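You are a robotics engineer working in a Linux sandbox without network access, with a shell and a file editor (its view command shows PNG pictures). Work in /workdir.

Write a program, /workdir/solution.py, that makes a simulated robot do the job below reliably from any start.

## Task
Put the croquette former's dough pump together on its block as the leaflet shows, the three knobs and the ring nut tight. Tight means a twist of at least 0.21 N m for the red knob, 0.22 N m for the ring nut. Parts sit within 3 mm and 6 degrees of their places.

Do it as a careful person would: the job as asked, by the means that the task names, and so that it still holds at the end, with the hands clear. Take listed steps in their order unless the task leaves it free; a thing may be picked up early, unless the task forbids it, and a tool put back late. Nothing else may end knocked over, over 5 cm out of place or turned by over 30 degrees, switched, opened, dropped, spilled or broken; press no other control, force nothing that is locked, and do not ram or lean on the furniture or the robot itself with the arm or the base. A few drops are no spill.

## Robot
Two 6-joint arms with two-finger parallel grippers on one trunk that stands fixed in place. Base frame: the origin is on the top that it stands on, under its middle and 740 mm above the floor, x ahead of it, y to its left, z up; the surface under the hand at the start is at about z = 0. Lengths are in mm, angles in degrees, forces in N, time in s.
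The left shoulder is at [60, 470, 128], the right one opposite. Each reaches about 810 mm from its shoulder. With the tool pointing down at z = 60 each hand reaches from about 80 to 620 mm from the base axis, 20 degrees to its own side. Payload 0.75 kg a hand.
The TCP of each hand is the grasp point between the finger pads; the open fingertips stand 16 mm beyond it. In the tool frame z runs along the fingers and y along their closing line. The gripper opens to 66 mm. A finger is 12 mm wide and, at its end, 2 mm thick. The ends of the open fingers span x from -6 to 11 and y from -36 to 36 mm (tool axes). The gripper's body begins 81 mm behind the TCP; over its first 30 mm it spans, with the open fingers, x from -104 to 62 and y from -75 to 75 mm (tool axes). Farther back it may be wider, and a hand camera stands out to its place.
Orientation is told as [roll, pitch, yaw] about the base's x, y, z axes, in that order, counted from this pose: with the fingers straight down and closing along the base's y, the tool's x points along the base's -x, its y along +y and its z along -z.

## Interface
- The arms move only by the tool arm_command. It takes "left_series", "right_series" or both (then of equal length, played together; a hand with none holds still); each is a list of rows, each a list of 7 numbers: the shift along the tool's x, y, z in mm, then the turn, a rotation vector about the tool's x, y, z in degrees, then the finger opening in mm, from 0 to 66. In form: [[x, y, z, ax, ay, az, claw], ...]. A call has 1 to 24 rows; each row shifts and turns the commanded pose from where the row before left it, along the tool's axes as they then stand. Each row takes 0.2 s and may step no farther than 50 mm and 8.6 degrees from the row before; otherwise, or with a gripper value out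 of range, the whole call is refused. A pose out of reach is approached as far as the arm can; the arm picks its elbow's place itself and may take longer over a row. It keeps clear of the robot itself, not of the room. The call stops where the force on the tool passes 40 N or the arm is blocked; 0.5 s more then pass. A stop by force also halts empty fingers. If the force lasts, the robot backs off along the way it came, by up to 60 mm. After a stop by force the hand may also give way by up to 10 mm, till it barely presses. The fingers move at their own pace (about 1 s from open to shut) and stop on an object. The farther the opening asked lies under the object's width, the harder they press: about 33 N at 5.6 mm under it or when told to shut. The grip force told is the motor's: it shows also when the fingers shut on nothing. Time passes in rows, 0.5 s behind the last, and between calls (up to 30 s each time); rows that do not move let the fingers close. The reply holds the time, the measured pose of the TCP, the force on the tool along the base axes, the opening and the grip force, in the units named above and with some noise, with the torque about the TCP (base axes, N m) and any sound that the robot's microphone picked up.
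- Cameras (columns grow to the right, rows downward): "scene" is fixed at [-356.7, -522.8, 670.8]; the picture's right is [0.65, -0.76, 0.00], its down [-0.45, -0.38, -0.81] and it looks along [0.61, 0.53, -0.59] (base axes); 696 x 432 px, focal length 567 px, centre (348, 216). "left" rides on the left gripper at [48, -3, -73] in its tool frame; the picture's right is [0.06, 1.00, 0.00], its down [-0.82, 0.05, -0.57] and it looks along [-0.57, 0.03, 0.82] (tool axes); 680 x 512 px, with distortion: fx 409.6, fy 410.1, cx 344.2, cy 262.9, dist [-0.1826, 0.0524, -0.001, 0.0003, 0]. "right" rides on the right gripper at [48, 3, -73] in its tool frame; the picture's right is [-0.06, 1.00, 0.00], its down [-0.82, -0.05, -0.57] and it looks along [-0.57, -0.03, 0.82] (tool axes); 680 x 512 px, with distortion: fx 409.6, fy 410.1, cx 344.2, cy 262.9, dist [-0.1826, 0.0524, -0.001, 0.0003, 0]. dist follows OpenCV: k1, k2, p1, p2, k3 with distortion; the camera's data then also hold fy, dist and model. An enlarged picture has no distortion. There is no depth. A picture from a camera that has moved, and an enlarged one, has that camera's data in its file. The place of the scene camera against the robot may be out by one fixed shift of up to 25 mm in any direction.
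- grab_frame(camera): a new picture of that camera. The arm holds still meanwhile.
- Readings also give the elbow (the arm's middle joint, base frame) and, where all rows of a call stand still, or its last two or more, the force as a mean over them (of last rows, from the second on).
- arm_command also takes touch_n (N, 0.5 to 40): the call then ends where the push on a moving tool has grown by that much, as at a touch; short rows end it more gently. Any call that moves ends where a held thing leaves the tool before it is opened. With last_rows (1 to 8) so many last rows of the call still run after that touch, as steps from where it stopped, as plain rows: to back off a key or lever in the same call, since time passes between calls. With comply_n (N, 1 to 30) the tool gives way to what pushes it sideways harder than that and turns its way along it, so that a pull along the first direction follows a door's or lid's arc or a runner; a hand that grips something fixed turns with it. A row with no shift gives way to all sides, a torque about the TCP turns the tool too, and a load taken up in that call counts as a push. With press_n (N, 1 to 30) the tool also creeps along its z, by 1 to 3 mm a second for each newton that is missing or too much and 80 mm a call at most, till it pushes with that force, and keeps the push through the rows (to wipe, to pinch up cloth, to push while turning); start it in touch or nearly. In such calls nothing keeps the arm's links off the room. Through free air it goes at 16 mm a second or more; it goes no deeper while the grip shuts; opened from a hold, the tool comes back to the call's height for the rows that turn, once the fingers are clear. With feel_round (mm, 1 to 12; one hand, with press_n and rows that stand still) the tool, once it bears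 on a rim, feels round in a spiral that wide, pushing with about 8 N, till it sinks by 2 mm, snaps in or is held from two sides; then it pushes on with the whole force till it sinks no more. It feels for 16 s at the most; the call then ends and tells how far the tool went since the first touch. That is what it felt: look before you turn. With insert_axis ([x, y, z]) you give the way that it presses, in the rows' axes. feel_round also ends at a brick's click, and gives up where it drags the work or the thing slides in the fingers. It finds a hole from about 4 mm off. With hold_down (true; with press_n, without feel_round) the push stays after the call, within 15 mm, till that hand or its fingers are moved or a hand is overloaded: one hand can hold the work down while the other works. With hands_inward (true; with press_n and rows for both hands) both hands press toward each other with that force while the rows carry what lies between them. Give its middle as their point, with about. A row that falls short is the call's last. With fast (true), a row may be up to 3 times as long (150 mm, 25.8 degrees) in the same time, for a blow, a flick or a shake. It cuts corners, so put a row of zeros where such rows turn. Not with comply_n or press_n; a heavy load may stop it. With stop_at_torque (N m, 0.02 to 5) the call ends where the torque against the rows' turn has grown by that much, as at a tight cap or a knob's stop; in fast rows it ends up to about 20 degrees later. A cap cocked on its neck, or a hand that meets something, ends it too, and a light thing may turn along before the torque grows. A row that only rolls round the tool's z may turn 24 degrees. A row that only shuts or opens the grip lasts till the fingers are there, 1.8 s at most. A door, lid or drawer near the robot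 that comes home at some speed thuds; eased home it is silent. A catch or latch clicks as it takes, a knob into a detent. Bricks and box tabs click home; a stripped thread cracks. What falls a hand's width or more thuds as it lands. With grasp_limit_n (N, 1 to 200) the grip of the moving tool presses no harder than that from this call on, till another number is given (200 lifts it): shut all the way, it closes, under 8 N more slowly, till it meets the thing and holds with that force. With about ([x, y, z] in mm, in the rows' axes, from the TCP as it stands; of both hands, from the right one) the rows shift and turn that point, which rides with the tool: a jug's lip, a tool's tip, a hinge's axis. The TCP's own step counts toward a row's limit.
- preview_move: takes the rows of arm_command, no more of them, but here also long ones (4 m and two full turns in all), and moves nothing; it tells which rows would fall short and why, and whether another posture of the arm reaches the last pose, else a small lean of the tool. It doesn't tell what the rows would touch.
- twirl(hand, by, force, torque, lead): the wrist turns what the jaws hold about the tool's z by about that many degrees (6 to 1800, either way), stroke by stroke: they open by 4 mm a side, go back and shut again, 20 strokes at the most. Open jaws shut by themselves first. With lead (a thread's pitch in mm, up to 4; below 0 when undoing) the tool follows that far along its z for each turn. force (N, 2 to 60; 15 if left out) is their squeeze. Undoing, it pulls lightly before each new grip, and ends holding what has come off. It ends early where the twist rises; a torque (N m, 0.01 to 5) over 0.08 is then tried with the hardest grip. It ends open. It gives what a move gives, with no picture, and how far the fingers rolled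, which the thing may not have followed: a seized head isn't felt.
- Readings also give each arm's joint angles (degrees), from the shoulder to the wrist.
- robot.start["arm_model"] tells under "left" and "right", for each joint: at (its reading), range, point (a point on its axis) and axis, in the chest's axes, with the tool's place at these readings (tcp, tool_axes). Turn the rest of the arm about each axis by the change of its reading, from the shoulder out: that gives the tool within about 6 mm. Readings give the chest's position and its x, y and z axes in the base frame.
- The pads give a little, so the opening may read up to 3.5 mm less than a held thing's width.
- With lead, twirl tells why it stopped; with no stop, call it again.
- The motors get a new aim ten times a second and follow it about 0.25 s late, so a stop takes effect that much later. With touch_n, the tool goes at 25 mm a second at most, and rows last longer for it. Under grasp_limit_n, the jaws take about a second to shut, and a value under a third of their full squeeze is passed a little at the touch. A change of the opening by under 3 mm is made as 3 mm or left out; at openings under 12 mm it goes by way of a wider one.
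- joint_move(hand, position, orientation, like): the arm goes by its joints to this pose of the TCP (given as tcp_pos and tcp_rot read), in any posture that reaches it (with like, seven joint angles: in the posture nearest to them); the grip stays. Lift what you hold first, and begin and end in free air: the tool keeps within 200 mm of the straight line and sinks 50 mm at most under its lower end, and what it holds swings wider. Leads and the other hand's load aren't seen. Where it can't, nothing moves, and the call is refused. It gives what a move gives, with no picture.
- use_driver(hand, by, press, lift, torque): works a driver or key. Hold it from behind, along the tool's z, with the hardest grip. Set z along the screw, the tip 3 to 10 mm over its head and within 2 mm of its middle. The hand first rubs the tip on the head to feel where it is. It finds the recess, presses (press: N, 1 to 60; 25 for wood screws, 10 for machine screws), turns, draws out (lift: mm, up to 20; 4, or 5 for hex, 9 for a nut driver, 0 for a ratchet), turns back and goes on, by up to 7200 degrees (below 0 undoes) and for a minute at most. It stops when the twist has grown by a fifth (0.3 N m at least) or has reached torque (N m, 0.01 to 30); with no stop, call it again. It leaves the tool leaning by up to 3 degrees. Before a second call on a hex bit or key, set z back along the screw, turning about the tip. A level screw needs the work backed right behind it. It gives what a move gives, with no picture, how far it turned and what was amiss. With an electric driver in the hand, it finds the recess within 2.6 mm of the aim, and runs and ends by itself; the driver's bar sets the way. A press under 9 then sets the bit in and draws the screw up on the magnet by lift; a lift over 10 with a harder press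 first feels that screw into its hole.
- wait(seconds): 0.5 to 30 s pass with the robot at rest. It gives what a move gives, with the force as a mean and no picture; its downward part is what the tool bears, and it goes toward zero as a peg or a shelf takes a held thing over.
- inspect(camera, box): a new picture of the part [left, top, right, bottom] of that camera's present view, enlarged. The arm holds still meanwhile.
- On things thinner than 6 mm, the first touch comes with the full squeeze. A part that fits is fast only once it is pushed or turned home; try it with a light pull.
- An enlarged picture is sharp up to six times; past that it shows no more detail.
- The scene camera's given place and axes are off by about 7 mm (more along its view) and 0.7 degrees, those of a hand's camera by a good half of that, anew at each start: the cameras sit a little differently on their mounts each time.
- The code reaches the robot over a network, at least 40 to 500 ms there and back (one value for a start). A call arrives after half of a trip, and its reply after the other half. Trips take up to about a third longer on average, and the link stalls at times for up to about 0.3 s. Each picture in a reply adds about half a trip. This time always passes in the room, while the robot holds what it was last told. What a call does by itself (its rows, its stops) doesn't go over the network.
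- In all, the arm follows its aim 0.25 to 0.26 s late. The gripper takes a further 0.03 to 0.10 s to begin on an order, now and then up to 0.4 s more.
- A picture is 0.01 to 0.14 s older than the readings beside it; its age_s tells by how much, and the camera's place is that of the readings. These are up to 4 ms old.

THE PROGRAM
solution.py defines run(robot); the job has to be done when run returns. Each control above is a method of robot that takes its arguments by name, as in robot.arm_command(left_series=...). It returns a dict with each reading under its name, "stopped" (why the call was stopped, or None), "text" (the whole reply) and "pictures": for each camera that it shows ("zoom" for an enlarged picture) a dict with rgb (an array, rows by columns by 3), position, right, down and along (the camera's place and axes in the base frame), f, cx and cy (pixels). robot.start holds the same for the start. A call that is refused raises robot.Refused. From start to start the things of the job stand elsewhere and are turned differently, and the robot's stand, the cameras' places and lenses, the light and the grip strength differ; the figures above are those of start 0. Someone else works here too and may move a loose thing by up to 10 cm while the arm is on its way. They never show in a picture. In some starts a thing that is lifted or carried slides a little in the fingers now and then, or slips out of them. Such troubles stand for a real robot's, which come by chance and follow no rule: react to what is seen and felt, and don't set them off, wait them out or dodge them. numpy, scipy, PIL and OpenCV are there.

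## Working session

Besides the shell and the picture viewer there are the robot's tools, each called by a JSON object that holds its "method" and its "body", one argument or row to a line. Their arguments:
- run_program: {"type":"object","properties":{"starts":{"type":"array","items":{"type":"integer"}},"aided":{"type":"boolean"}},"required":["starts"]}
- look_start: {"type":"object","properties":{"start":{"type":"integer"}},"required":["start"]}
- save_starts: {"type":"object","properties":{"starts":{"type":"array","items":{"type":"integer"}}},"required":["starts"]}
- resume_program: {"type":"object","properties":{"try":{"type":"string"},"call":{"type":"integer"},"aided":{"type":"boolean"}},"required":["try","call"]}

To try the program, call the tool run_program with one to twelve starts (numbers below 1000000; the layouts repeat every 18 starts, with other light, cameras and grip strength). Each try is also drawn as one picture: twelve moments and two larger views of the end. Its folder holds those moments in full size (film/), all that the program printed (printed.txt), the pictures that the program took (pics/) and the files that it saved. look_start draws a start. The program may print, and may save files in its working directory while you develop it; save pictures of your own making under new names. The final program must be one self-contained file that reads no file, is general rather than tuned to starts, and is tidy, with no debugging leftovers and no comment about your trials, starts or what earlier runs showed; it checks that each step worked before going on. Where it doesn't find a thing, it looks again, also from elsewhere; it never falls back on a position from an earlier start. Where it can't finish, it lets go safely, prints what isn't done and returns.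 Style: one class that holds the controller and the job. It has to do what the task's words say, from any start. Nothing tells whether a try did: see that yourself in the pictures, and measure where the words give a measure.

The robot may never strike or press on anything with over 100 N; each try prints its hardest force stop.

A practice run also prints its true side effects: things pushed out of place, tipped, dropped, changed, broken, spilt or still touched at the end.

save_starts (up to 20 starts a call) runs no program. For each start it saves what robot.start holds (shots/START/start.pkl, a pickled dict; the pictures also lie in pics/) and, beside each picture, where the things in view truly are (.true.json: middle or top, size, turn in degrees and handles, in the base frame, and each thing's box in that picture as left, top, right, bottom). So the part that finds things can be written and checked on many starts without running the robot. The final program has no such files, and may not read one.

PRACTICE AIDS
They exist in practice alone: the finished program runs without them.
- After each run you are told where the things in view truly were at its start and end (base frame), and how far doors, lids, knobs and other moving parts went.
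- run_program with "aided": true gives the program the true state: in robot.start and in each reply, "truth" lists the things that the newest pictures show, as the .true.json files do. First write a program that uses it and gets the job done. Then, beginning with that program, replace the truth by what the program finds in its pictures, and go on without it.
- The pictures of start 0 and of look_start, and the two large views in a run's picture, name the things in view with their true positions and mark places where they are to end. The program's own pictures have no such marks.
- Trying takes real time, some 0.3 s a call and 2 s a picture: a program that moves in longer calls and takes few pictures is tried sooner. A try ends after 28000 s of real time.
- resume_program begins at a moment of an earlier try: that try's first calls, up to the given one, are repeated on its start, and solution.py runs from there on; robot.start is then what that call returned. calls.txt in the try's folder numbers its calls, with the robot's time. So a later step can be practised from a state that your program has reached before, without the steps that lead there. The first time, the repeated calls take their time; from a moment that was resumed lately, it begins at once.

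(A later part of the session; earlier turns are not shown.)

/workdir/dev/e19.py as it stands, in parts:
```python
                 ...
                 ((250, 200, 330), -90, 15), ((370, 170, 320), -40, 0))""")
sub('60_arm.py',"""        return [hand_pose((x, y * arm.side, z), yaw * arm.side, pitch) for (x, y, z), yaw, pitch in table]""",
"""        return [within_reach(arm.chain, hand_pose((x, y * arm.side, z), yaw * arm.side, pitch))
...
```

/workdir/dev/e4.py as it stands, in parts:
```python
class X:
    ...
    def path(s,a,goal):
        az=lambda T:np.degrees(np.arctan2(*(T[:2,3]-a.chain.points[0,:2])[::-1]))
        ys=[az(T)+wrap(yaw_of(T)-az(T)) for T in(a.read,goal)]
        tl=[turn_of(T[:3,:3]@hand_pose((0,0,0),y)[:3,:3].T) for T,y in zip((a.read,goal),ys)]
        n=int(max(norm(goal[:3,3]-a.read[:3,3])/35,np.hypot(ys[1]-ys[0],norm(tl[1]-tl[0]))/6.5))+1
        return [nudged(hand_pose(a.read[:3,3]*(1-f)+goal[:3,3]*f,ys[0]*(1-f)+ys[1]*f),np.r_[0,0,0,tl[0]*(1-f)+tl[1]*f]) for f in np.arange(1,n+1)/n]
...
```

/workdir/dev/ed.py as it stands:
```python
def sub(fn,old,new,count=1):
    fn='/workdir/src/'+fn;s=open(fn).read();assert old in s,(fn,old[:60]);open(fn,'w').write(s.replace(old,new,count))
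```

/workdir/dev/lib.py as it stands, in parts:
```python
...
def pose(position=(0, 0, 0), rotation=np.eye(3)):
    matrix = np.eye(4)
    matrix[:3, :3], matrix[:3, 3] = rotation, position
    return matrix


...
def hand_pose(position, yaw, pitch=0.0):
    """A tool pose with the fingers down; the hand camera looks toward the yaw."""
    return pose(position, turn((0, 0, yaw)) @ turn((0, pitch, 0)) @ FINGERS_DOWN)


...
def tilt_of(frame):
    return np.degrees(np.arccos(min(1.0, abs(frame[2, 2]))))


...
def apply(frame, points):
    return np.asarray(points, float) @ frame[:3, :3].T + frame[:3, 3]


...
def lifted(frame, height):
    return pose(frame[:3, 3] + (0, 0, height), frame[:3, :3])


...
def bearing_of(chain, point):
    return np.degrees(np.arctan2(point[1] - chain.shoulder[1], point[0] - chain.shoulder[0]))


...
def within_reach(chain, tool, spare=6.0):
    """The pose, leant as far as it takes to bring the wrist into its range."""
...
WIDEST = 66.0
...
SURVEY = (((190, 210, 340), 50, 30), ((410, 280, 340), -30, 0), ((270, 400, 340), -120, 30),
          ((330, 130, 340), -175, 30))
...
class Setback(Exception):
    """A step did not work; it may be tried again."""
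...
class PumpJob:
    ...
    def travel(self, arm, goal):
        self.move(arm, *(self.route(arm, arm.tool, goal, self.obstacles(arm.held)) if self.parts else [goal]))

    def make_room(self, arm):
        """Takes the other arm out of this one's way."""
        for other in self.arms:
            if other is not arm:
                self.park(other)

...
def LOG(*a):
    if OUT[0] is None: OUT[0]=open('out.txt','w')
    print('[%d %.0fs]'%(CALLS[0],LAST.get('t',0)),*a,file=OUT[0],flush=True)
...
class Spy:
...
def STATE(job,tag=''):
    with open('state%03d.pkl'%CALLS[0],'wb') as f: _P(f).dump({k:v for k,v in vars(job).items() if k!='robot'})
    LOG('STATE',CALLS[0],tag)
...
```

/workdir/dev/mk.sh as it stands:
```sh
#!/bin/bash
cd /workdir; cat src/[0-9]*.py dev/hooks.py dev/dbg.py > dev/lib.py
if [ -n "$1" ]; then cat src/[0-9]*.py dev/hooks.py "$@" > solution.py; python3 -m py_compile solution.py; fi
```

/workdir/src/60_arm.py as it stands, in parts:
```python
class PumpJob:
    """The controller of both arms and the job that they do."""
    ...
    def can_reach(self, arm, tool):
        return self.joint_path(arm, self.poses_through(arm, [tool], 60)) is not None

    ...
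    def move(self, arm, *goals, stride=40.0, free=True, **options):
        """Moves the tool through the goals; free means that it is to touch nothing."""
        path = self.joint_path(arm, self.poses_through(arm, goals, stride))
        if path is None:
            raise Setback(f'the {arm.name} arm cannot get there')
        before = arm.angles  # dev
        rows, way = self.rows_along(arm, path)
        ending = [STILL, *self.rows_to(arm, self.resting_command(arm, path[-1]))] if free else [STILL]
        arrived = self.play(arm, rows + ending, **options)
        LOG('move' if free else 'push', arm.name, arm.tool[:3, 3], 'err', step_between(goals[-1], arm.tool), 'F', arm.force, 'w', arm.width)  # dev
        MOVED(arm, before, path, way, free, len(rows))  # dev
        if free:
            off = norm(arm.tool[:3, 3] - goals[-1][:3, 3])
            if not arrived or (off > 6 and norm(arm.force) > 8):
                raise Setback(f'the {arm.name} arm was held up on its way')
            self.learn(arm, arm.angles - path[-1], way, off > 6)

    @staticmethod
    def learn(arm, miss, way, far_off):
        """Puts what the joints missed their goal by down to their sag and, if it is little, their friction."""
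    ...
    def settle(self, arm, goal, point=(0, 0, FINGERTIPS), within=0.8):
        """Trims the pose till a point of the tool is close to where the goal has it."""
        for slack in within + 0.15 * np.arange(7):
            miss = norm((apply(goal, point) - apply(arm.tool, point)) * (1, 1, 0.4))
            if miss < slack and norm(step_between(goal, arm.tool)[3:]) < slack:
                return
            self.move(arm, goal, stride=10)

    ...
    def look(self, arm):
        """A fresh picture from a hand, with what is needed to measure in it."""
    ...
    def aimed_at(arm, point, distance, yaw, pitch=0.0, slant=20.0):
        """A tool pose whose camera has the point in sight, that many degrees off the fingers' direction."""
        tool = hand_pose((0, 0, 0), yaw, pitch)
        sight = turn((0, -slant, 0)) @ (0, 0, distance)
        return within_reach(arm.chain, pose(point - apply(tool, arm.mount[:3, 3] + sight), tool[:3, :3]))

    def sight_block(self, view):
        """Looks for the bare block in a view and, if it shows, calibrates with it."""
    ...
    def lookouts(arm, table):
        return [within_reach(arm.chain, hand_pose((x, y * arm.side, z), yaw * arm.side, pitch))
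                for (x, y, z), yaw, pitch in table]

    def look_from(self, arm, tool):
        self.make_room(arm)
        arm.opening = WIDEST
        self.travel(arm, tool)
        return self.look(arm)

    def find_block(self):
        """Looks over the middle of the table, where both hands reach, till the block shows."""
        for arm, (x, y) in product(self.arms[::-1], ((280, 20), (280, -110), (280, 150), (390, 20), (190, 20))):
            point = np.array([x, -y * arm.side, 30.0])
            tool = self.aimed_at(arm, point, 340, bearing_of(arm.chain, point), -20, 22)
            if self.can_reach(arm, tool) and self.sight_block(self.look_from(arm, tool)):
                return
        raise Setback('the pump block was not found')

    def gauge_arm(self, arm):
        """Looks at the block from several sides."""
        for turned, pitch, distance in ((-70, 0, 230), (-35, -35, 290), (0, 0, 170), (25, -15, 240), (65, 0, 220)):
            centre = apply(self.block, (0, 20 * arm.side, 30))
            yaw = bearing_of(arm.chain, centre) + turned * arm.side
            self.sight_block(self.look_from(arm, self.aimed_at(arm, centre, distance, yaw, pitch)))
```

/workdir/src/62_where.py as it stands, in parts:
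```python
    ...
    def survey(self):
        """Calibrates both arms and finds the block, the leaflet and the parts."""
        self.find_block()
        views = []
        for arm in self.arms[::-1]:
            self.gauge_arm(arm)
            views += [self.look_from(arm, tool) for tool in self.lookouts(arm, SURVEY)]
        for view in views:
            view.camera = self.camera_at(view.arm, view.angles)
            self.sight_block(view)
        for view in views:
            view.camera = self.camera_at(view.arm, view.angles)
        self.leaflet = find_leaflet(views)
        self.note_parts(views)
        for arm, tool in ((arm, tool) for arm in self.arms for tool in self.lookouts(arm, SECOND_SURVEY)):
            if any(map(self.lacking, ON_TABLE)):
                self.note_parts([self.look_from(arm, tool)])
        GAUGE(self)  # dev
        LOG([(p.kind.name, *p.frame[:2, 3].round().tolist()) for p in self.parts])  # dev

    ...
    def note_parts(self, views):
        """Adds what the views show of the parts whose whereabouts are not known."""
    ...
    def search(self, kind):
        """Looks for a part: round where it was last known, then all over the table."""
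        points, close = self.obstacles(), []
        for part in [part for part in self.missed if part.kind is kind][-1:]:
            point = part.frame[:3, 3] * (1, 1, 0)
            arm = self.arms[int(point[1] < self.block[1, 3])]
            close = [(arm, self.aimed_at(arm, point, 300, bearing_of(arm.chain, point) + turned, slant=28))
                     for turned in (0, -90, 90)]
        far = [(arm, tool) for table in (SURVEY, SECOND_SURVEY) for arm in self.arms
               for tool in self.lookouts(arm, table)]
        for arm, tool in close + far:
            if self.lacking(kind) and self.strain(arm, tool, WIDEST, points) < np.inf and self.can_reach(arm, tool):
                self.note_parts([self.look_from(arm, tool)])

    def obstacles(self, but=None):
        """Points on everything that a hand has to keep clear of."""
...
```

```bash
cd /workdir && cat src/65_plan.py src/70_hand.py
```

```text
    # ------------------------------------------------------------ planning

    def routes(self, arm, start, goal):
        """Ways from start to goal over everything on the table: straight first, then by open space."""
        level = 14 + max(STUD_Z, *(part.frame[2, 3] + part.kind.shape.height for part in self.parts
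                                   if part is not arm.held))

        def raised(tool):
            lowest = apply(tool, (0, 0, FINGERTIPS))[2]
            if arm.held:
                lowest = min(lowest, apply(tool @ arm.held.grip, arm.held.kind.shape.corners)[:, 2].min())
            return within_reach(arm.chain, lifted(tool, max(0, level - lowest)), 3)

        first, last = raised(start), raised(goal)
        polar = [to_polar(arm.chain, tool) for tool in (first, last)]
        middle = [from_polar(arm.chain, np.r_[-45 * arm.side, 360, max(first[2, 3], last[2, 3]) + 10, end[3:]]) for end in polar]
        for way in ([first, last], [first, *middle, last]):
            way = [tool for before, tool in zip([start, *way], way) if norm(step_between(before, tool)) > 1]
            yield [*way[:-1], goal] if way and norm(step_between(way[-1], goal)) <= 1 else [*way, goal]

    def route(self, arm, start, goal, points):
        """The way with more room round the hand and its load, as far as that matters."""
        def room(way):
            least = 10.0
            for tool in (tool for leg in zip(way, way[1:-1]) for tool in sweep(arm.chain, *leg, 40)):
                least = min(least, hand_clearance(tool, arm.opening, points))
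                if arm.held:
                    least = min(least, load_clearance(arm.held.kind.shape, tool @ arm.held.grip, points))
            return least

        return max(self.routes(arm, start, goal), key=room)

    def travel(self, arm, goal):
        self.move(arm, *(self.route(arm, arm.tool, goal, self.obstacles(arm.held)) if self.parts else [goal]))

    def make_room(self, arm):
        """Takes the other arm out of this one's way."""
        for other in self.arms:
            if other is not arm:
                self.park(other)

    def park(self, arm):
        if not arm.parked:
            self.travel(arm, hand_pose((260, 390 * arm.side, 200), -20 * arm.side))
            arm.parked = True

    def passable(self, arm, goals):
        """Whether the arm can pass through these poses, by its model and by the robot's own word."""
        poses = self.poses_through(arm, goals, 60)
        path = self.joint_path(arm, poses)
        if path is None:
            return False
        ends = {int(np.argmin([norm(step_between(goal, tool)) for tool in poses])) for goal in goals}
        chosen = sorted(ends | {*np.linspace(0, len(path) - 1, 24 - len(ends)).round().astype(int)})
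        aims = [arm.command, *(self.resting_command(arm, path[i]) for i in chosen)]
        aims = [forward(arm.chain, angles)[0] for angles in aims]
        rows = [[*map(float, step_between(np.eye(4), inv(a) @ b)), float(arm.opening)] for a, b in zip(aims, aims[1:])]
        return 'fall short' not in self.robot.preview_move(**{f'{arm.name}_series': rows})['text']

    @staticmethod
    def strain(arm, tool, opening, points, rise=0.0):
        """How awkward a pose is for an arm; infinite if it is out of reach or too tight."""
        spare = np.minimum(spare_reach(arm.chain, tool), spare_reach(arm.chain, lifted(tool, rise)))
        twist = abs(to_polar(arm.chain, tool)[3])
        if spare.min() < 3 or twist > 160:
            return np.inf
        room = hand_clearance(tool, opening, points)
        if room < 0.5:
            return np.inf
        return (twist / 70) ** 2 + np.maximum(0, 1 - spare / (42, 22)) ** 2 @ (10, 6) + max(0, 1 - room / 14) ** 2 * 8

    def grasps(self, part, points, pitches=PITCHES):
        """Every arm, yaw and pitch with which a part can be taken, and how awkward that is."""
        kind = part.kind
        for pitch, arm, yaw in product(pitches, self.arms, range(-180, 180, 15)):
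            strain = self.strain(arm, grasp_pose(kind, part.frame, yaw, pitch), min(WIDEST, kind.width + 16), points,
                                 0 if part.hole is None else 20)
            tried = sum(before.arm is arm and abs(wrap(before.yaw - yaw)) <= 30 and abs(before.pitch - pitch) <= 7
                        for before in part.tried)
            if np.isfinite(strain):
                yield arm, yaw, pitch, strain + (pitch / 11) ** 2 + 2 * tried

    def options(self, parts, places, pitches=PITCHES):
        """Every way to take one of the parts to one of the places."""
        found = []
        for part in parts:
            kind, points = part.kind, self.obstacles(part)

            @lru_cache(None)
            def putting(side, index, yaw, pitch):
                tool = grasp_pose(kind, places[index].frame, yaw, pitch)
                return self.strain(self.arms[side < 0], tool, kind.width + 8, points, places[index].rise)

            for (arm, yaw, pitch, taking), (index, place) in product(self.grasps(part, points, pitches), enumerate(places)):
                turned = yaw + round(yaw_of(place.frame) - yaw_of(part.frame)) * place.keyed
                cost, end = min((putting(arm.side, index, end, pitch), end) for end in
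                                wrap(np.arange(0, 360, kind.period if place.keyed else 15) + turned))
                if np.isfinite(cost):
                    found.append(SimpleNamespace(cost=taking + cost, arm=arm, part=part, place=place,
                                                 yaw=yaw, pitch=pitch, end_yaw=end))
        return found

    def choose(self, options):
        """The easiest option that the arm can really go through."""
        for option in sorted(options, key=lambda option: option.cost)[:120]:
            arm, kind = option.arm, option.part.kind
            self.make_room(arm)
            grasp = grasp_pose(kind, option.part.frame, option.yaw, option.pitch)
            put = grasp_pose(kind, option.place.frame, option.end_yaw, option.pitch)
            way = self.route(arm, arm.tool, self.hover_over(arm, kind, grasp), self.obstacles())
            if self.passable(arm, [*way, grasp, *next(self.routes(arm, grasp, put))]):
                LOG('chosen', kind.name, arm.name, 'cost %.1f' % option.cost, option.yaw, option.pitch, option.end_yaw, option.part.frame[:3, 3], option.place.frame[:3, 3])  # dev
                return option
        return None

    def upright_strain(self, arm, kind, frame, opening, points):
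        return min(self.strain(arm, grasp_pose(kind, frame, yaw, 0), opening, points) for yaw in range(-180, 180, 30))

    def free_spots(self, arm, kind, points):
        """Clear spots on the table where an arm takes a part with ease, those toward the other arm first."""
        spots = [upright((x, y * arm.side, 0)) for x in range(120, 481, 40) for y in range(-60, 381, 40)]
        spots.sort(key=lambda spot: norm(spot[:2, 3] - self.arms[arm.side > 0].chain.shoulder[:2]))
        return (spot for spot in spots if norm(points[:, :2] - spot[:2, 3], axis=1).min() > kind.radius + 25
                and self.upright_strain(arm, kind, spot, kind.width + 16, points) < 1.5)

    def relays(self, part, step):
        """Ways to take a part to a spot from where it goes on into the pump, costed for the whole way."""
        kind, points = part.kind, self.obstacles()
        onward, arm = min(((self.upright_strain(arm, kind, place.frame, kind.width + 8, points), arm)
                           for arm in self.arms for place in self.open_places(step)), key=lambda entry: entry[0])
        options = self.options([part], [new_place(spot, 10) for spot in islice(self.free_spots(arm, kind, points), 4)])
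        for option in options:
            option.cost += DETOUR + min(onward, 20)
        return options

    def hemmed_in(self, steps):
        """The parts of later steps, each with its step, that the pump will by then keep the hands from."""
        pump = []
        for step in steps:
            for part in self.loose(step.kind) if pump else ():
                if not any(self.grasps(part, np.vstack([self.obstacles(part), *pump]))):
                    yield part, step
            pump += [apply(self.block @ pose((*spot, step.final + 4)), step.kind.shape.rims[::4, :3])
                     for spot in step.spots]

    def plan(self, steps):
        """The next part to move, and how: straight into the pump, unless a stop on the way is far easier."""
        step, parts = steps[0], self.loose(steps[0].kind)
        for part, later in self.hemmed_in(steps):
            option = self.choose(self.relays(part, later))
            if option:
                return option
        options = self.options(parts, self.open_places(step), (0,) if step.kind.pitch else PITCHES)
        if all(option.cost > DETOUR for option in options):
            options += [option for part in parts for option in self.relays(part, step)]
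        option = self.choose(options)
        if option is None:
            raise Setback(f'no hand can get at the {step.kind.name}')
        return option

    @staticmethod
    def hover_over(arm, kind, grasp):
        back = max(40.0, (kind.shape.height + 14 - kind.tips) / -grasp[2, 2])
        return within_reach(arm.chain, grasp @ pose((0, 0, -back)), 3)

    # ------------------------------------------------------------ handling a part

    def examine(self, part, view):
        """Measures a loose part in a close view, and strikes it off if it is not there."""
        shape, start = part.kind.showing if part.frame[2, 3] > 3 else part.kind.shape, part.frame
        doubt, reaches = (4, 4, 0.2, 0.25, 0.25, 8), (14, 9, 5, 3, 2, 2)
        if part.hole is not None:
            holder = self.loose(HOLDER)[0]
            self.examine(holder, view)
            start, doubt, reaches = holder.frame @ pose(part.hole), (1, 1, 0.5, 0.3, 0.3, 1), (4, 3, 2)
        fit = fit_shape(view, shape, start, doubt, reaches)
        LOG('examine', part.kind.name, '%.2f' % fit.support, fit.count, step_between(start, fit.frame))  # dev
        DRAW(view, shape, fit.frame)  # dev
        CHECK(self, part.kind, fit.frame)  # dev
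        if fit.support < 0.45:
            self.forget(part, 'is not where it was')
        part.frame = fit.frame

    def pick(self, option):
        arm, part, kind = option.arm, option.part, option.part.kind
        part.tried.append(option)
        arm.opening = min(WIDEST, kind.width + 16)
        self.travel(arm, self.hover_over(arm, kind, grasp_pose(kind, part.frame, option.yaw, option.pitch)))
        self.examine(part, self.look(arm))
        grasp = grasp_pose(kind, part.frame, option.yaw, option.pitch)
        self.move(arm, grasp @ pose((0, 0, -3)), stride=12)
        self.settle(arm, grasp)
        if kind is SEAL:
            self.move(arm, lifted(grasp, -PRESS), stride=2, free=False)
        grip = inv(arm.tool) @ part.frame
        if not kind.period:
            grip = grip @ upright((0, 0, 0), yaw_of(arm.tool) - yaw_of(part.frame))
        self.set_fingers(arm, 0, grasp_limit_n=kind.squeeze)
        if not kind.width - 6 < arm.width < kind.width + 3:
            raise Setback(f'the fingers missed the {kind.name}')
        grip[1, 3] = 0
        if part.hole is not None or part.frame[2, 3] < 2:
            part.origin = new_place(part.frame, 10 if part.hole is None else 21, kind is COVER, hole=part.hole)
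        arm.held, part.grip, part.hole = part, grip, None
        self.move(arm, within_reach(arm.chain, lifted(arm.tool, 22), 1), stride=8)

    def measure_load(self, arm, view):
        """Measures how the part sits in the fingers, where it may have slid or swung."""
        part, close = arm.held, seen_from(view, arm.tool)
        doubt = (1.5, 0.6, 0.3, 0.5, 0.5, 1) if part.kind is SEAL else (1.5, 0.6, 1.0, 0.6, 1.2, 3)

        def refit(grip, across, slide, swing, spin):
            pads = pose((2.5, 0, FINGERTIPS - part.kind.contact / 2))
            shift = pose((across, 0, 0) - slide * arm.tool[2, :3], turn((0, swing, 0)))
            start = pads @ shift @ inv(pads) @ grip @ upright((0, 0, 0), spin * bool(part.kind.period))
            return fit_shape(close, part.kind.held, start, doubt, (6, 4, 3, 2, 2))

        def merit(fit):
            change = step_between(part.grip, fit.frame)
            return fit.support - 0.012 * norm(change[:3]) - 0.012 * norm(change[3:5])

        fit = fit_shape(close, part.kind.held, part.grip, doubt, (9, 6, 4, 3, 2, 2))
        LOG('load', part.kind.name, '%.2f' % fit.support, fit.count, step_between(part.grip, fit.frame))  # dev
        for changes in (product((-2.5, 0, 2.5), (-3, 0, 3, 6, 9), (0, -9, 9), (0,)),
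                        product((0,), (-1.5, 1.5), (0, -4, 4), (-8, -4, 4, 8))):
            if fit.support < 0.68:
                fit = max([fit, *(refit(fit.frame, *change) for change in changes)], key=merit)
                LOG('load wide', part.kind.name, '%.2f' % fit.support, fit.count, step_between(part.grip, fit.frame))  # dev
        DRAW(view, part.kind.held, arm.tool @ fit.frame)  # dev
        CHECK(self, part.kind, arm.tool @ fit.frame)  # dev
        if fit.support > 0.3:
            part.grip = fit.frame
        return fit.support > 0.42

    def block_seen(self, arm, view):
        """The block's pose as this view has it, which takes in what the calibration misses here."""
        hidden = outlines_of(view, arm.held.kind.shape, arm.tool @ arm.held.grip)
        hidden += [outline for part in self.parts if part.home
                   for outline in outlines_of(view, part.kind.showing, part.frame)]
        free = without(view.free, hidden, 3)
        fit = fit_shape(view, BLOCK, self.block, (1, 1, 0.8, 0.2, 0.2, 0.3), (5, 3, 2, 2), free)
        LOG('block here', '%.2f' % fit.support, fit.count, step_between(self.block, fit.frame))  # dev
        DRAW(view, BLOCK, fit.frame, free)  # dev
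        return fit.frame if fit.support > 0.5 and fit.count > 30 else self.block

    @staticmethod
    def holding_at(arm, frame, keyed, yaw):
        """The tool pose that has the held part at frame, with the hand turned near to yaw."""
        period, grip = arm.held.kind.period, arm.held.grip
        spin = wrap(yaw - yaw_of(frame @ inv(grip)))
        if keyed:
            spin = period * np.round(spin / period)
        return frame @ upright((0, 0, 0), spin) @ inv(grip)

    def line_up(self, arm, place, yaw, aside):
        """Brings the held part just over a place; gives the tool pose that has it seated."""
        seated = self.holding_at(arm, place.frame, place.keyed, yaw)
        for _ in range(3):
            self.settle(arm, lifted(seated, place.rise + 2), arm.held.grip[:3, 3], 2.5)
            view = self.look(arm)
            if not self.measure_load(arm, view) and place.step:
                raise Setback(f'the {arm.held.kind.name} sits badly in the fingers')
            frame = self.block_seen(arm, view) @ inv(self.block) @ place.frame if place.step else place.frame
            seated = self.holding_at(arm, frame, place.keyed, yaw) @ pose((*aside, 0))
            miss = step_between(lifted(seated, place.rise) @ arm.held.grip, arm.tool @ arm.held.grip)
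            LOG('miss', miss)  # dev
            if norm(miss[:2]) < 3 and norm(miss[3:]) < 3:
                break
        self.settle(arm, lifted(seated, place.rise - 1), arm.held.grip[:3, 3], 0.7)
        return seated

    def lower(self, arm, seated, rise):
        """Lowers the held part in stages, so as not to lean on it if it catches; True if it goes home."""
        foot = arm.held.grip[:3, 3]
        for height in np.linspace(rise, -PRESS, int(rise / 10) + 2)[1:]:
            self.move(arm, lifted(seated, height), stride=3, free=False)
            to_go = apply(arm.tool, foot)[2] - apply(seated, foot)[2]
            LOG('to go %.1f of %.1f' % (to_go, height), (apply(arm.tool, foot) - apply(seated, foot))[:2])  # dev
            if to_go > max(6, height + 5) and arm.force[2] > 3:
                return False
        return True

    def put(self, arm, place, yaw):
        """Seats the held part at a place, aiming a little aside each time that it catches."""
        seated = self.holding_at(arm, place.frame, place.keyed, yaw)
        self.travel(arm, lifted(seated, place.rise + 6))
        for aside in ((0, 0), (0, 0), (1, 0), (-1, 0), (0, 1), (0, -1)):
            seated = self.line_up(arm, place, yaw, aside)
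            if self.lower(arm, seated, place.rise) or (place.step is None and place.hole is None):
                return seated
            LOG('CAUGHT')  # dev
            self.move(arm, lifted(seated, place.rise + 4), stride=8)
        raise Setback(f'the {arm.held.kind.name} does not go into its place')

    def let_go(self, arm, kind):
        """Opens the fingers and lifts them clear of the part."""
        part, arm.held = arm.held, None
        if part:
            part.frame = arm.tool @ part.grip
        self.set_fingers(arm, kind.width + 10)
        clear = max(32, kind.shape.height - kind.tips + 12)
        self.move(arm, within_reach(arm.chain, lifted(arm.tool, clear), 3), stride=15)

    def set_down(self, arm, place, yaw):
        """Stands the held part on the table, or in the shaft block."""
        part = arm.held
        self.put(arm, place, yaw)
        self.let_go(arm, part.kind)
        part.frame, part.hole = pose(place.frame[:3, 3], turn((0, 0, yaw_of(part.frame)))), place.hole

    def height_in_pump(self, arm, part, place):
        """Looks at a part that was let go at a place; gives its foot's height over where it is to end."""
        kind, step, view = part.kind, place.step, self.look(arm)
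        final = lifted(place.frame, step.final - step.release)
        if kind is SEAL:
            CHECK(self, kind, final)  # dev
            if colour_share(view, kind, final) < 0.1:
                self.forget(part, 'is not in its place')
            part.frame = final
            return 0.0
        turns = (0,) if kind.period in (0, 360) else np.arange(0, kind.period, 15)
        starts = [lifted(final, height) @ upright((0, 0, 0), spin)
                  for height in np.arange(0, step.entry - step.final + 4, 4) for spin in turns]
        fit = max((fit_shape(view, kind.showing, start, (1.5, 1.5, 2, 1, 1, 6), (8, 5, 3, 2)) for start in starts),
                  key=lambda fit: fit.support * min(1.0, fit.count / 40) - 0.005 * fit.frame[2, 3])
        LOG('in pump', kind.name, '%.2f' % fit.support, fit.count, step_between(final, fit.frame))  # dev
        DRAW(view, kind.showing, fit.frame)  # dev
        CHECK(self, kind, fit.frame)  # dev
        if fit.support < 0.45:
            self.forget(part, 'is not in its place')
        part.frame = fit.frame
        if norm(fit.frame[:2, 3] - final[:2, 3]) > 3 or tilt_of(fit.frame) > 5:
            return np.inf
        return fit.frame[2, 3] - final[2, 3]

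    # ------------------------------------------------------------ screwing

    def start_thread(self, arm, seated):
        """Turns the held part about its own axis, bearing on it, so that its thread takes."""
        part = arm.held
        part.turned = min(150, STROKE[1] - arm.roll)
        turning = [lifted(seated, -PRESS) @ part.grip @ upright((0, 0, 0), -spin) @ inv(part.grip)
                   for spin in np.linspace(0, part.turned, 7)[1:]]
        self.move(arm, *turning, free=False)

    @staticmethod
    def screwing_pose(arm, part):
        """The tool pose, turned as the hand is now, that grips a part as far down as it has run."""
        step = part.home.step
        height = max(step.final, step.release - part.kind.pitch * part.turned / 360)
        return grasp_pose(part.kind, pose((*part.home.frame[:2, 3], height)), yaw_of(arm.tool), 0)

    def regrip(self, arm, part, squeeze, within):
        """Opens, turns the wrist back by whole lobes of a knob and grips again, on the part's axis."""
        if arm.opening == 0:
            self.set_fingers(arm, part.kind.width + 10)
        self.settle(arm, self.screwing_pose(arm, part), within=2.0)
        self.roll(arm, -60 * np.floor((arm.roll - STROKE[0]) / 60))
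        self.settle(arm, self.screwing_pose(arm, part), within=within)
        self.set_fingers(arm, 0, grasp_limit_n=squeeze)
        if not part.kind.width - 6 < arm.width < part.kind.width + 4:
            raise Setback(f'the fingers missed the {part.kind.name}')

    def screw(self, arm, part, angle, **options):
        before = arm.roll
        arrived = self.roll(arm, angle, **options)
        part.turned += arm.roll - before
        return arrived

    def tighten(self, arm, part, twist):
        """Turns on in small steps with the full grip; True once the wrist bears that twist."""
        self.regrip(arm, part, FULL_GRIP, 1.0)
        under_load = 0
        while arm.roll < STROKE[1] and under_load < 12:
            self.screw(arm, part, 3.5 if arm.twist > 0.16 else 10, pause=2)
            under_load += arm.twist > 0.22
            if arm.twist > twist:
                return True
        return False

    def run_down(self, arm, part):
        """Screws a part down in quick strokes, and slowly near its seat; True if it gets tight."""
        near_seat = 360 * part.kind.turns - 45
        for _ in range(part.kind.turns + 4):
            if part.turned > near_seat - 20:
                break
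            self.regrip(arm, part, 11, 1.6)
            angle = min(near_seat - part.turned, STROKE[1] - arm.roll)
            if not self.screw(arm, part, angle, stop_at_torque=0.12) and self.tighten(arm, part, part.kind.tight + 0.21):
                return True
        return any(self.tighten(arm, part, part.kind.tight + margin) for margin in (0.21, 0.21, 0.18, 0.15))

    def screw_home(self, part):
        """Screws a started part down and tight, and checks that it has come down all the way."""
        kind, place, arm = part.kind, part.home, part.home.arm
        self.make_room(arm)
        arm.opening = kind.width + 10
        grasp = self.screwing_pose(arm, part)
        if norm(grasp[:2, 3] - arm.tool[:2, 3]) > 4:
            self.travel(arm, lifted(grasp, 32))
        self.move(arm, grasp, stride=12)
        tight = self.run_down(arm, part)
        LOG('RUN DOWN', kind.name, tight, part.turned, arm.twist)  # dev
        self.let_go(arm, kind)
        height = self.height_in_pump(arm, part, place)
        part.done = tight and height < 3
        if not part.done:
            part.turned = 360 * (place.step.release - place.step.final - height) / kind.pitch
            if part.turned < 360:
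                part.home = None
            raise Setback(f'the {kind.name} did not screw down')
```

```bash
cd /workdir && cat src/80_job.py src/90_run.py dev/hooks.py dev/x_drop.py dev/ed.py
```

```text
    # ------------------------------------------------------------ the job

    def open_places(self, step):
        """The places of a step that have no part yet."""
        fitted = [part for part in self.parts if part.kind is step.kind and part.home]
        meshing = step.kind is GEAR and bool(fitted)
        yaw = GEAR.period / 2 - yaw_of(inv(self.block) @ fitted[0].frame) if meshing else 0
        return [new_place(self.block @ upright((*spot, step.release), yaw), step.entry - step.release + 5,
                          meshing or step.kind is COVER, step, index)
                for index, spot in enumerate(step.spots) if all(part.home.index != index for part in fitted)]

    def fit_part(self, steps):
        """Takes one part to its place in the pump, or on its way there, and checks that it sits."""
        step, kind = steps[0], steps[0].kind
        if not self.loose(kind):
            self.search(HOLDER if kind is SHAFT else kind)
            if not self.loose(kind):
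                raise Setback(f'no {kind.name} was found')
        option = self.plan(steps)
        arm, part, place = option.arm, option.part, option.place
        self.pick(option)
        if place.step is None:
            self.set_down(arm, place, option.end_yaw)
            return
        seated = self.put(arm, place, option.end_yaw)
        if kind.pitch:
            self.start_thread(arm, seated)
        self.let_go(arm, kind)
        allowed = 3.5 + (step.release - step.final if kind.pitch else 0)
        if self.height_in_pump(arm, part, place) > allowed:
            raise Setback(f'the {kind.name} does not sit right')
        part.home, part.done, place.arm = place, not kind.pitch, arm

    def free_hands(self):
        """Puts back what a hand holds, and opens fingers that are shut."""
        for arm in self.arms:
            if arm.held:
                self.set_down(arm, arm.held.origin, yaw_of(arm.tool))
            elif arm.opening == 0:
                self.set_fingers(arm, arm.width + 12)

    def unfinished(self, step):
        return len(step.spots) - sum(part.done for part in self.parts if part.kind is step.kind)

    def do_step(self, steps):
        """Does the first of the steps that remain."""
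        step = steps[0]
        for _ in range(3 * len(step.spots) + PATIENCE):
            started = [part for part in self.parts if part.home and not part.done]
            try:
                self.free_hands()
                if started:
                    self.screw_home(started[0])
                else:
                    self.fit_part(steps)
            except Setback as setback:
                print(f'Setback: {setback}.')
                LOG('SETBACK', setback)  # dev
            STATE(self, step.kind.name)  # dev
            if not self.unfinished(step):
                return
        raise Setback(f'the {step.kind.name} could not be fitted')

    def stand_back(self):
        """Leaves both hands empty and clear of the work."""
        for action in (self.free_hands, *(partial(self.park, arm) for arm in self.arms)):
            try:
                action()
            except (Setback, self.robot.Refused) as trouble:
                print(f'Could not stand back: {trouble}.')

    def work(self):
        try:
            self.survey()
            STATE(self, 'survey')  # dev
            for number in range(len(STEPS)):
                self.do_step(STEPS[number:])
        except (Setback, self.robot.Refused) as trouble:
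            print(f'Stopped: {trouble}.')
        self.stand_back()
        left = [f'{self.unfinished(step)} x {step.kind.name}' for step in STEPS if self.unfinished(step)]
        print(f'Not done: {", ".join(left)}.' if left else 'The pump is put together.')


def run(robot):
    PumpJob(robot).work()

import pickle,sys,os,time,traceback
np.set_printoptions(precision=2,suppress=True,linewidth=250)
OUT=[None];NPIC=[0];CALLS=[0];LAST={}
def LOG(*a):
    if OUT[0] is None: OUT[0]=open('out.txt','w')
    print('[%d %.0fs]'%(CALLS[0],LAST.get('t',0)),*a,file=OUT[0],flush=True)
def SAVE(job,view):
    NPIC[0]+=1;a=view.arm
    d={k:v for k,v in vars(view).items() if k not in('arm','image','free')}
    d.update(hand=a.name,width=a.width,tool=a.tool,mount=a.mount,offsets=a.offsets,block=job.block,truth=LAST.get('truth'),held=getattr(a.held,'grip',None),heldkind=getattr(getattr(a.held,'kind',None),'name',None))
    pickle.dump(d,open('v%03d.pkl'%NPIC[0],'wb'));view.number=NPIC[0];LOG('picture',NPIC[0],a.name,'grain %.3f'%view.grain,*[('TIPPED',t['name'],t['centre'],t['tilt'],t['yaw']) for t in LAST.get('truth') or [] if t.get('tilt',0)>15 and t['name']!='leaflet'])
class Spy:
    def __init__(s,robot): s.r=robot;s.start=robot.start;s.Refused=robot.Refused;LAST['truth']=robot.start.get('truth')
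    def __getattr__(s,name):
        f=getattr(s.r,name)
        def g(**k):
            CALLS[0]+=1;r=f(**k)
            for key in('t','truth'):
                if key in r and (key=='truth' or r[key]): LAST[key]=r[key]
            if name=='grab_frame' and 'truth' in r: ALLTRUTH.append(r['truth'])
            if name not in('arm_command','grab_frame'): LOG(name,{a:b for a,b in k.items() if 'series' not in a},' | '.join(l for l in r['text'].split('\n') if not any(w in l for w in('joint','elbow','chest','tcp_rot')) and not l.startswith({'left':'right','right':'left'}.get(k.get('hand'),'@')))[:900])
            elif name=='arm_command' and any(w in r['text'].lower() for w in('sound','heard','click','thud','crack')): LOG('SOUND',r['text'][:900].replace('\n',' | '))
            return r
        return g
DRAWN={}
def DRAW(view,shape,frame,free=None):
    n=view.number
    if n not in DRAWN: DRAWN.clear();DRAWN[n]=[cv2.resize(np.ascontiguousarray(view.rgb[...,::-1]),None,fx=1.5,fy=1.5,interpolation=cv2.INTER_CUBIC),0]
    im,k=DRAWN[n];DRAWN[n][1]+=1
    for u in edge_pixels(view,shape,frame,view.free if free is None else free)[1]: cv2.circle(im,tuple(np.round(((u+.5)*1.5-.5)*16).astype(int)),8,[(0,255,0),(255,0,255),(255,255,0),(0,128,255)][k%4],-1,cv2.LINE_AA,4)
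    cv2.imwrite('o%03d.jpg'%n,im,[1,90])
TN={'gear':'pump gear','filling tube':'filling tube','seal':'nozzle seal','nozzle':'dough nozzle','knob':'red knob','ring nut':'ring nut','shaft block':'shaft block','cover':'pump cover','shaft':'gear shaft'}
def middle(kind,frame): return apply(frame,(44.5 if kind is COVER else 0,0,kind.shape.height/2))
def GAUGE(job):
    T=[t for ts in ALLTRUTH for t in ts];A=[];B=[]
    for p in job.parts:
        c=[np.array(t['centre']) for t in T if t['name']==TN[p.kind.name]]
        if c:
            m=middle(p.kind,p.frame);b=min(c,key=lambda c:norm(c-m))
            if norm(b-m)<20: A.append(m[:2]);B.append(b[:2])
    if len(A)<3: job.gauge=np.eye(4);return
    A,B=np.array(A),np.array(B);a,b=A-A.mean(0),B-B.mean(0);th=np.degrees(np.arctan2((a[:,0]*b[:,1]-a[:,1]*b[:,0]).sum(),(a*b).sum()))
    G=upright((0,0,0),th);G[:2,3]=B.mean(0)-G[:2,:2]@A.mean(0);job.gauge=G
    LOG('gauge',G[:2,3],th,'res',norm(A@G[:2,:2].T+G[:2,3]-B,axis=1),'true block',(G@job.block)[:2,3],yaw_of(G@job.block))
ALLTRUTH=[]
def CHECK(job,kind,frame):
    m=apply(job.gauge,middle(kind,frame));c=[t for t in LAST.get('truth') or [] if t['name']==TN[kind.name]]
    if c:
        t=min(c,key=lambda t:norm(t['centre']-m));LOG('  truth',kind.name,'in block',apply(inv(job.gauge@job.block),t['centre']),t['foot_top_z'],'yaw',t['yaw'],'tilt',t['tilt'],'est-true',m-t['centre'],'est tilt %.1f'%tilt_of(frame))
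KINDS={k.name:k for k in(*ON_TABLE,SHAFT)}
class _P(pickle.Pickler):
    def persistent_id(s,o): return 'step%d'%[t is o for t in STEPS].index(True) if isinstance(o,Step) else next((n for n,k in KINDS.items() if o is k),None)
class _U(pickle.Unpickler):
    def persistent_load(s,n): return STEPS[int(n[4:])] if n.startswith('step') else KINDS[n]
def STATE(job,tag=''):
    with open('state%03d.pkl'%CALLS[0],'wb') as f: _P(f).dump({k:v for k,v in vars(job).items() if k!='robot'})
    LOG('STATE',CALLS[0],tag)
def RESUME(robot,fn):
    job=PumpJob.__new__(PumpJob);job.robot=Spy(robot);vars(job).update(_U(open(fn,'rb')).load());CALLS[0]=int(fn[-7:-4])
    if 'left_tcp_pos' in robot.start: job.take_readings(robot.start)
    return job
MOVES=[]
def MOVED(arm,before,path,way,free,n):
    sag,play=sag_and_play(arm.chain,path[-1])
    MOVES.append(dict(arm=arm.name,before=before,goal=path[-1],end=arm.angles,way=way,free=free,n=n,sag=sag,play=play,friction=arm.friction,held=getattr(getattr(arm.held,'kind',None),'name',None),t=LAST.get('t'),call=CALLS[0]))
    if len(MOVES)%5==0: pickle.dump(MOVES,open('moves.pkl','wb'))
def lean_test(job):
    arm=job.arms[1];pts=job.obstacles()
    spots=[np.array((x,y,0.)) for x in range(260,500,20) for y in range(-540,-200,20)]
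    s=max(spots,key=lambda s:min(190,norm(pts[:,:2]-s[:2],axis=1).min())-abs(norm(s[:2]-arm.chain.shoulder[:2])-340)*.1)
    LOG('lean spot',s,norm(pts[:,:2]-s[:2],axis=1).min())
    job.make_room(arm);arm.opening=30
    for pitch in (0,40,48,56,-48,-56,-64):
        yaw=bearing_of(arm.chain,s)+(0 if pitch<=0 else 90)
        g=hand_pose(s+(0,0,70),yaw,pitch)
        if not job.can_reach(arm,g): LOG('lean no reach',pitch);continue
        job.travel(arm,g);job.settle(arm,g)
        for z in np.arange(52,-3,-4.):
            job.move(arm,hand_pose(s+(0,0,z),yaw,pitch),stride=3,free=False)
            if arm.tool[2,3]-z>4 and arm.force[2]>3: break
        LOG('LEAN',pitch,'tcp z %.1f'%arm.tool[2,3],'cmd',z,'tilt %.1f'%tilt_of(arm.tool),arm.force)
        job.move(arm,lifted(arm.tool,60))
def drop(job,kind,rng):
    step=[s for s in STEPS if s.kind is kind][0]
    parts=[p for p in job.loose(kind) if not getattr(p,'gone',0)]
    opt=job.choose(job.options(parts,job.open_places(step),(0,-7,-14,-21)))
    if opt is None: return
    arm,part=opt.arm,opt.part;job.pick(opt);part.gone=1
    goal=lifted(job.holding_at(arm,opt.place.frame,False,opt.end_yaw),opt.place.rise+6)
    way=job.route(arm,arm.tool,goal,job.obstacles(part))
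    path=job.joint_path(arm,job.poses_through(arm,way,40));rows,_=job.rows_along(arm,path)
    k=min(len(rows)-3,rng.integers(3,7))
    job.robot.arm_command(**{arm.name+'_series':[[*map(float,r),0. if i<k else kind.width+12.] for i,r in enumerate(rows[:k+2])]})
    r=job.robot.wait(seconds=1.5);job.take_readings(r);arm.held=None;arm.opening=kind.width+12;arm.command=job.resting_command(arm,arm.angles)
    at=(arm.tool@part.grip)[:3,3];was=part.frame[:2,3].copy();part.frame=upright((*at[:2],0))
    others=[middle(p.kind,p.frame) for p in job.loose(kind) if p is not part]
    t=None
    for turned,dist in ((0,300),(-70,300),(50,200),(0,140)):
        point=part.frame[:3,3];tool=job.aimed_at(arm,point,dist,bearing_of(arm.chain,point)+turned,slant=28 if dist>200 else 24)
        if job.strain(arm,tool,WIDEST,job.obstacles())==np.inf or not job.can_reach(arm,tool): continue
        job.look_from(arm,tool)
        c=[t for t in LAST['truth'] if t['name']==TN[kind.name] and all(norm(apply(inv(job.gauge),t['centre'])[:2]-o[:2])>6 for o in others)]
        if c:
            t=min(c,key=lambda t:norm(np.array(t['centre'][:2])-at[:2]));m=apply(inv(job.gauge),t['centre']);part.frame=upright((*m[:2],0))
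            DROPS.append((NPIC[0],kind.name,t,m))
    LOG('DROPPED',kind.name,'from',was,'at',at,'->',t and (t['centre'],t['tilt'],t['yaw'],t['foot_top_z']))
DROPS=[]
def run(robot):
    job=PumpJob(Spy(robot));rng=np.random.default_rng(int(abs(robot.start['left_tcp_pos'][0])*10))
    try:
        job.survey();STATE(job)
        if robot.start['pictures']['scene']['position'][1]<0: lean_test(job)
        for kind in (SHAFT,KNOB,TUBE,NOZZLE,KNOB,GEAR,NUT,SHAFT,KNOB,GEAR,SEAL,COVER):
            try: drop(job,kind,rng)
            except Setback as s:
                LOG('SETBACK',s)
                for a in job.arms: a.held=None
            pickle.dump(DROPS,open('drops.pkl','wb'))
    except Exception: LOG(traceback.format_exc());print('CRASH',traceback.format_exc()[-400:])
def sub(fn,old,new,count=1):
    fn='/workdir/src/'+fn;s=open(fn).read();assert old in s,(fn,old[:60]);open(fn,'w').write(s.replace(old,new,count))
```

```bash
cd /workdir/dev && python3 - <<'E'
from ed import sub
sub('60_arm.py',"""            off = norm(arm.tool[:3, 3] - goals[-1][:3, 3])
            if not arrived or (off > 6 and norm(arm.force) > 8):
                raise Setback(f'the {arm.name} arm was held up on its way')
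            self.learn(arm, arm.angles - path[-1], way, off > 6)
""","""            miss = arm.tool[:3, 3] - goals[-1][:3, 3]
            if not arrived or (norm(miss) > 6 and arm.force @ miss > 6 * norm(miss)):
                raise Setback(f'the {arm.name} arm was held up on its way')
            self.learn(arm, arm.angles - path[-1], way, norm(miss) > 6)
""")
sub('60_arm.py',"return within_reach(arm.chain, pose(point - apply(tool, arm.mount[:3, 3] + sight), tool[:3, :3]))",
"return within_reach(arm.chain, pose(point - apply(tool, arm.mount[:3, 3] + sight), tool[:3, :3]), 25)")
sub('60_arm.py',"""    def look_from(self, arm, tool):
        self.make_room(arm)
        arm.opening = WIDEST
        self.travel(arm, tool)
        return self.look(arm)
""","""    def views_from(self, arm, tools):
        \"\"\"Pictures from those of the poses that the arm gets to, taken as they are asked for.\"\"\"
        for tool in tools:
            if self.can_reach(arm, tool):
                self.make_room(arm)
                arm.opening = WIDEST
                try:
                    self.travel(arm, tool)
                except Setback as setback:
                    print(f'A look is left out: {setback}.')
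                    continue
                yield self.look(arm)
""")
sub('60_arm.py',"""            if self.can_reach(arm, tool) and self.sight_block(self.look_from(arm, tool)):
""","""            if any(map(self.sight_block, self.views_from(arm, [tool]))):
""")
sub('60_arm.py',"""            self.sight_block(self.look_from(arm, self.aimed_at(arm, centre, distance, yaw, pitch)))
""","""            for view in self.views_from(arm, [self.aimed_at(arm, centre, distance, yaw, pitch)]):
                self.sight_block(view)
""")
sub('62_where.py',"views += [self.look_from(arm, tool) for tool in self.lookouts(arm, SURVEY)]","views += self.views_from(arm, self.lookouts(arm, SURVEY))")
sub('62_where.py',"self.note_parts([self.look_from(arm, tool)])","self.note_parts(self.views_from(arm, [tool]))",2)
sub('62_where.py'," < np.inf and self.can_reach(arm, tool):"," < np.inf:")
E
cat > x_lean.py <<'E'
def lean_test(job):
    arm=job.arms[1];pts=job.obstacles()
    spots=[np.array((x,y,0.)) for x in range(260,500,20) for y in range(-540,-200,20)]
    s=max(spots,key=lambda s:min(190,norm(pts[:,:2]-s[:2],axis=1).min())-abs(norm(s[:2]-arm.chain.shoulder[:2])-340)*.1)
    LOG('lean spot',s,norm(pts[:,:2]-s[:2],axis=1).min())
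    job.make_room(arm);arm.opening=30
    for pitch in (0,40,48,56,64,-48,-56,-64):
        yaw=bearing_of(arm.chain,s)+(0 if pitch<=0 else 90)
        g=hand_pose(s+(0,0,70),yaw,pitch)
        if not job.can_reach(arm,g): LOG('lean no reach',pitch);continue
        try:
            job.travel(arm,g);job.settle(arm,g)
            for z in np.arange(58,-3,-4.):
                job.move(arm,hand_pose(s+(0,0,z),yaw,pitch),stride=3,free=False)
                if arm.tool[2,3]-z>4 and arm.force[2]>3: break
            LOG('LEAN',pitch,'tcp z %.1f'%arm.tool[2,3],'cmd',z,'tilt %.1f'%tilt_of(arm.tool),arm.force,'tips',apply(arm.tool,[(-1,0,15),(8.6,0,16)])[:,2].min())
            job.look(arm)
            cv2.imwrite('scene%d.png'%pitch,job.robot.inspect(camera='scene',box=[348,150,696,400])['pictures']['zoom']['rgb'][...,::-1])
            job.move(arm,lifted(arm.tool,60))
        except Setback as e: LOG('SETBACK',e)
def run(robot):
    job=PumpJob(Spy(robot))
    try:
        job.survey();STATE(job);lean_test(job)
    except Exception: LOG(traceback.format_exc());print('CRASH',traceback.format_exc()[-400:])
E
cd .. && bash dev/mk.sh dev/x_lean.py && grep -n "look_from" -r src dev/*.py | grep -v "^dev/lib"; grep -h "examine" runs/020_*/out.txt | awk '{k=$4; s=($4=="shaft"&&$5=="block")||$4=="ring"||$4=="filling"? $6:$5; print k, s}' | sort | awk '{a[$1]=a[$1]" "$2} END{for(k in a) print k, a[k]}'
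```

```text
dev/x_drop.py:35:        job.look_from(arm,tool)
dev/x_survey.py:6:            for t in job.lookouts(arm,SECOND_SURVEY): job.look_from(arm,t)
filling  0.58 0.62 0.63 0.71 0.78 0.79 0.79 0.80 0.84 0.86 0.90
shaft  0.66 0.69 0.70 0.70 0.73 0.74 0.74 0.75 0.75 0.76 0.77 0.77 0.77 0.78 0.78 0.78 0.80 0.80 0.81 0.81 0.83 0.84 0.85 0.94 0.96 0.96 0.98 0.98 0.98 0.98 0.99 0.99 0.99 0.99 0.99 0.99 0.99 1.00 1.00 1.00 1.00 1.00 1.00 1.00
ring  0.71 0.72 0.73 0.76 0.77 0.78 0.78 0.79 0.80 0.80 0.80 0.80 0.81
gear  0.06 0.63 0.72 0.73 0.73 0.74 0.75 0.76 0.77 0.77 0.78 0.79 0.80 0.80 0.80 0.81 0.81 0.81 0.82 0.82 0.83 0.87 0.87
knob  0.06 0.41 0.49 0.57 0.60 0.65 0.66 0.67 0.67 0.68 0.69 0.69 0.70 0.70 0.70 0.70 0.71 0.71 0.71 0.72 0.72 0.72 0.73 0.75 0.75 0.75 0.76 0.76 0.77 0.78 0.79 0.80 0.80 0.80 0.81 0.81 0.83 0.84 0.86 0.86
seal  0.80 0.83 0.84 0.85 0.89 0.89 0.92 0.92 0.93 0.93
nozzle  0.06 0.70 0.70 0.74 0.77 0.80 0.83 0.83 0.84 0.84 0.88
cover  0.94 0.94 0.96 0.97 0.98 0.98 0.98 0.98 0.99 0.99 0.99
```

{"method": "run_program", "body": {
  "starts": [0],
  "aided": true
}}

```text
start 0: the program ran to its end; ended at 220 s after 123 calls; force stops 0; side effects: none; picture: runs/022_start0/film.png
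truly, at the start (base frame, mm): gear shaft middle [268.0, -157.0, 28.0], turned -87.0 degrees; pump gear middle [313.0, -309.0, 16.0], turned 154.0 degrees; gear shaft middle [272.0, -217.0, 28.0], turned -87.0 degrees; pump gear middle [146.0, -18.0, 16.0], turned 122.0 degrees; pump cover middle [145.0, 268.0, 17.0], turned 81.0 degrees; filling tube middle [326.0, 130.0, 24.0], turned 161.0 degrees; nozzle seal middle [119.0, -300.0, 3.0], turned -151.0 degrees; dough nozzle middle [123.0, -132.0, 18.0], turned -121.0 degrees; red knob middle [337.0, 265.0, 12.0], turned 37.0 degrees; red knob middle [412.0, 257.0, 12.0], turned 120.0 degrees; red knob middle [465.0, 353.0, 12.0], turned -119.0 degrees; ring nut middle [584.0, -268.0, 8.0], turned 153.0 degrees; shaft block middle [270.0, -187.0, 10.0], turned -87.0 degrees; leaflet middle [617.0, -2.0, 133.0], turned -92.0 degrees
truly, at the end (base frame, mm): gear shaft middle [268.0, -157.0, 28.0], turned -87.0 degrees; pump gear middle [313.0, -309.0, 16.0], turned 154.0 degrees; gear shaft middle [272.0, -217.0, 28.0], turned -87.0 degrees; pump gear middle [146.0, -18.0, 16.0], turned 122.0 degrees; pump cover middle [145.0, 268.0, 17.0], turned 81.0 degrees; filling tube middle [326.0, 130.0, 24.0], turned 161.0 degrees; nozzle seal middle [119.0, -300.0, 3.0], turned -151.0 degrees; dough nozzle middle [123.0, -132.0, 18.0], turned -121.0 degrees; red knob middle [337.0, 265.0, 12.0], turned 37.0 degrees; red knob middle [412.0, 257.0, 12.0], turned 120.0 degrees; red knob middle [465.0, 353.0, 12.0], turned -119.0 degrees; ring nut middle [584.0, -268.0, 8.0], turned 153.0 degrees; shaft block middle [270.0, -187.0, 10.0], turned -87.0 degrees
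```

```bash
cd /workdir/runs/022_start0 && grep -E "LEAN|lean|SETBACK|Trace" out.txt; ls scene*
```

```text
[41 83s] lean spot [ 400. -520.    0.] 202.25596578948216
[59 131s] LEAN 0 tcp z 17.1 cmd 10.0 tilt 0.2 [-6.5  0.4 21.5] tips 1.0234877205481894
[79 161s] LEAN 40 tcp z 15.3 cmd 10.0 tilt 40.3 [-2.7  3.9 12.7] tips 3.1635393579478244
[97 186s] LEAN 48 tcp z 14.2 cmd 10.0 tilt 47.9 [-7.4 -1.7 13. ] tips 3.3644551425434077
[110 204s] LEAN 56 tcp z 33.6 cmd 26.0 tilt 55.9 [-7.2 -1.2 19. ] tips 24.327477128645967
[120 218s] LEAN 64 tcp z 52.9 cmd 46.0 tilt 64.2 [-6.5 -1.4 17.8] tips 45.5055813697566
[123 220s] lean no reach -48
[123 220s] lean no reach -56
[123 220s] lean no reach -64
scene0.png
scene40.png
scene48.png
scene56.png
scene64.png
```

```bash
cd /workdir && python3 - <<'E'
import re
s=open('dev/x_lean.py').read()
s=s.replace("(0,40,48,56,64,-48,-56,-64)","(0,-40,-48,-56,-64,-72)").replace("(0 if pitch<=0 else 90)","(0 if pitch==0 else -70)")
open('dev/x_lean.py','w').write(s)
E
bash dev/mk.sh dev/x_lean.py
```

```text
(no output)
```

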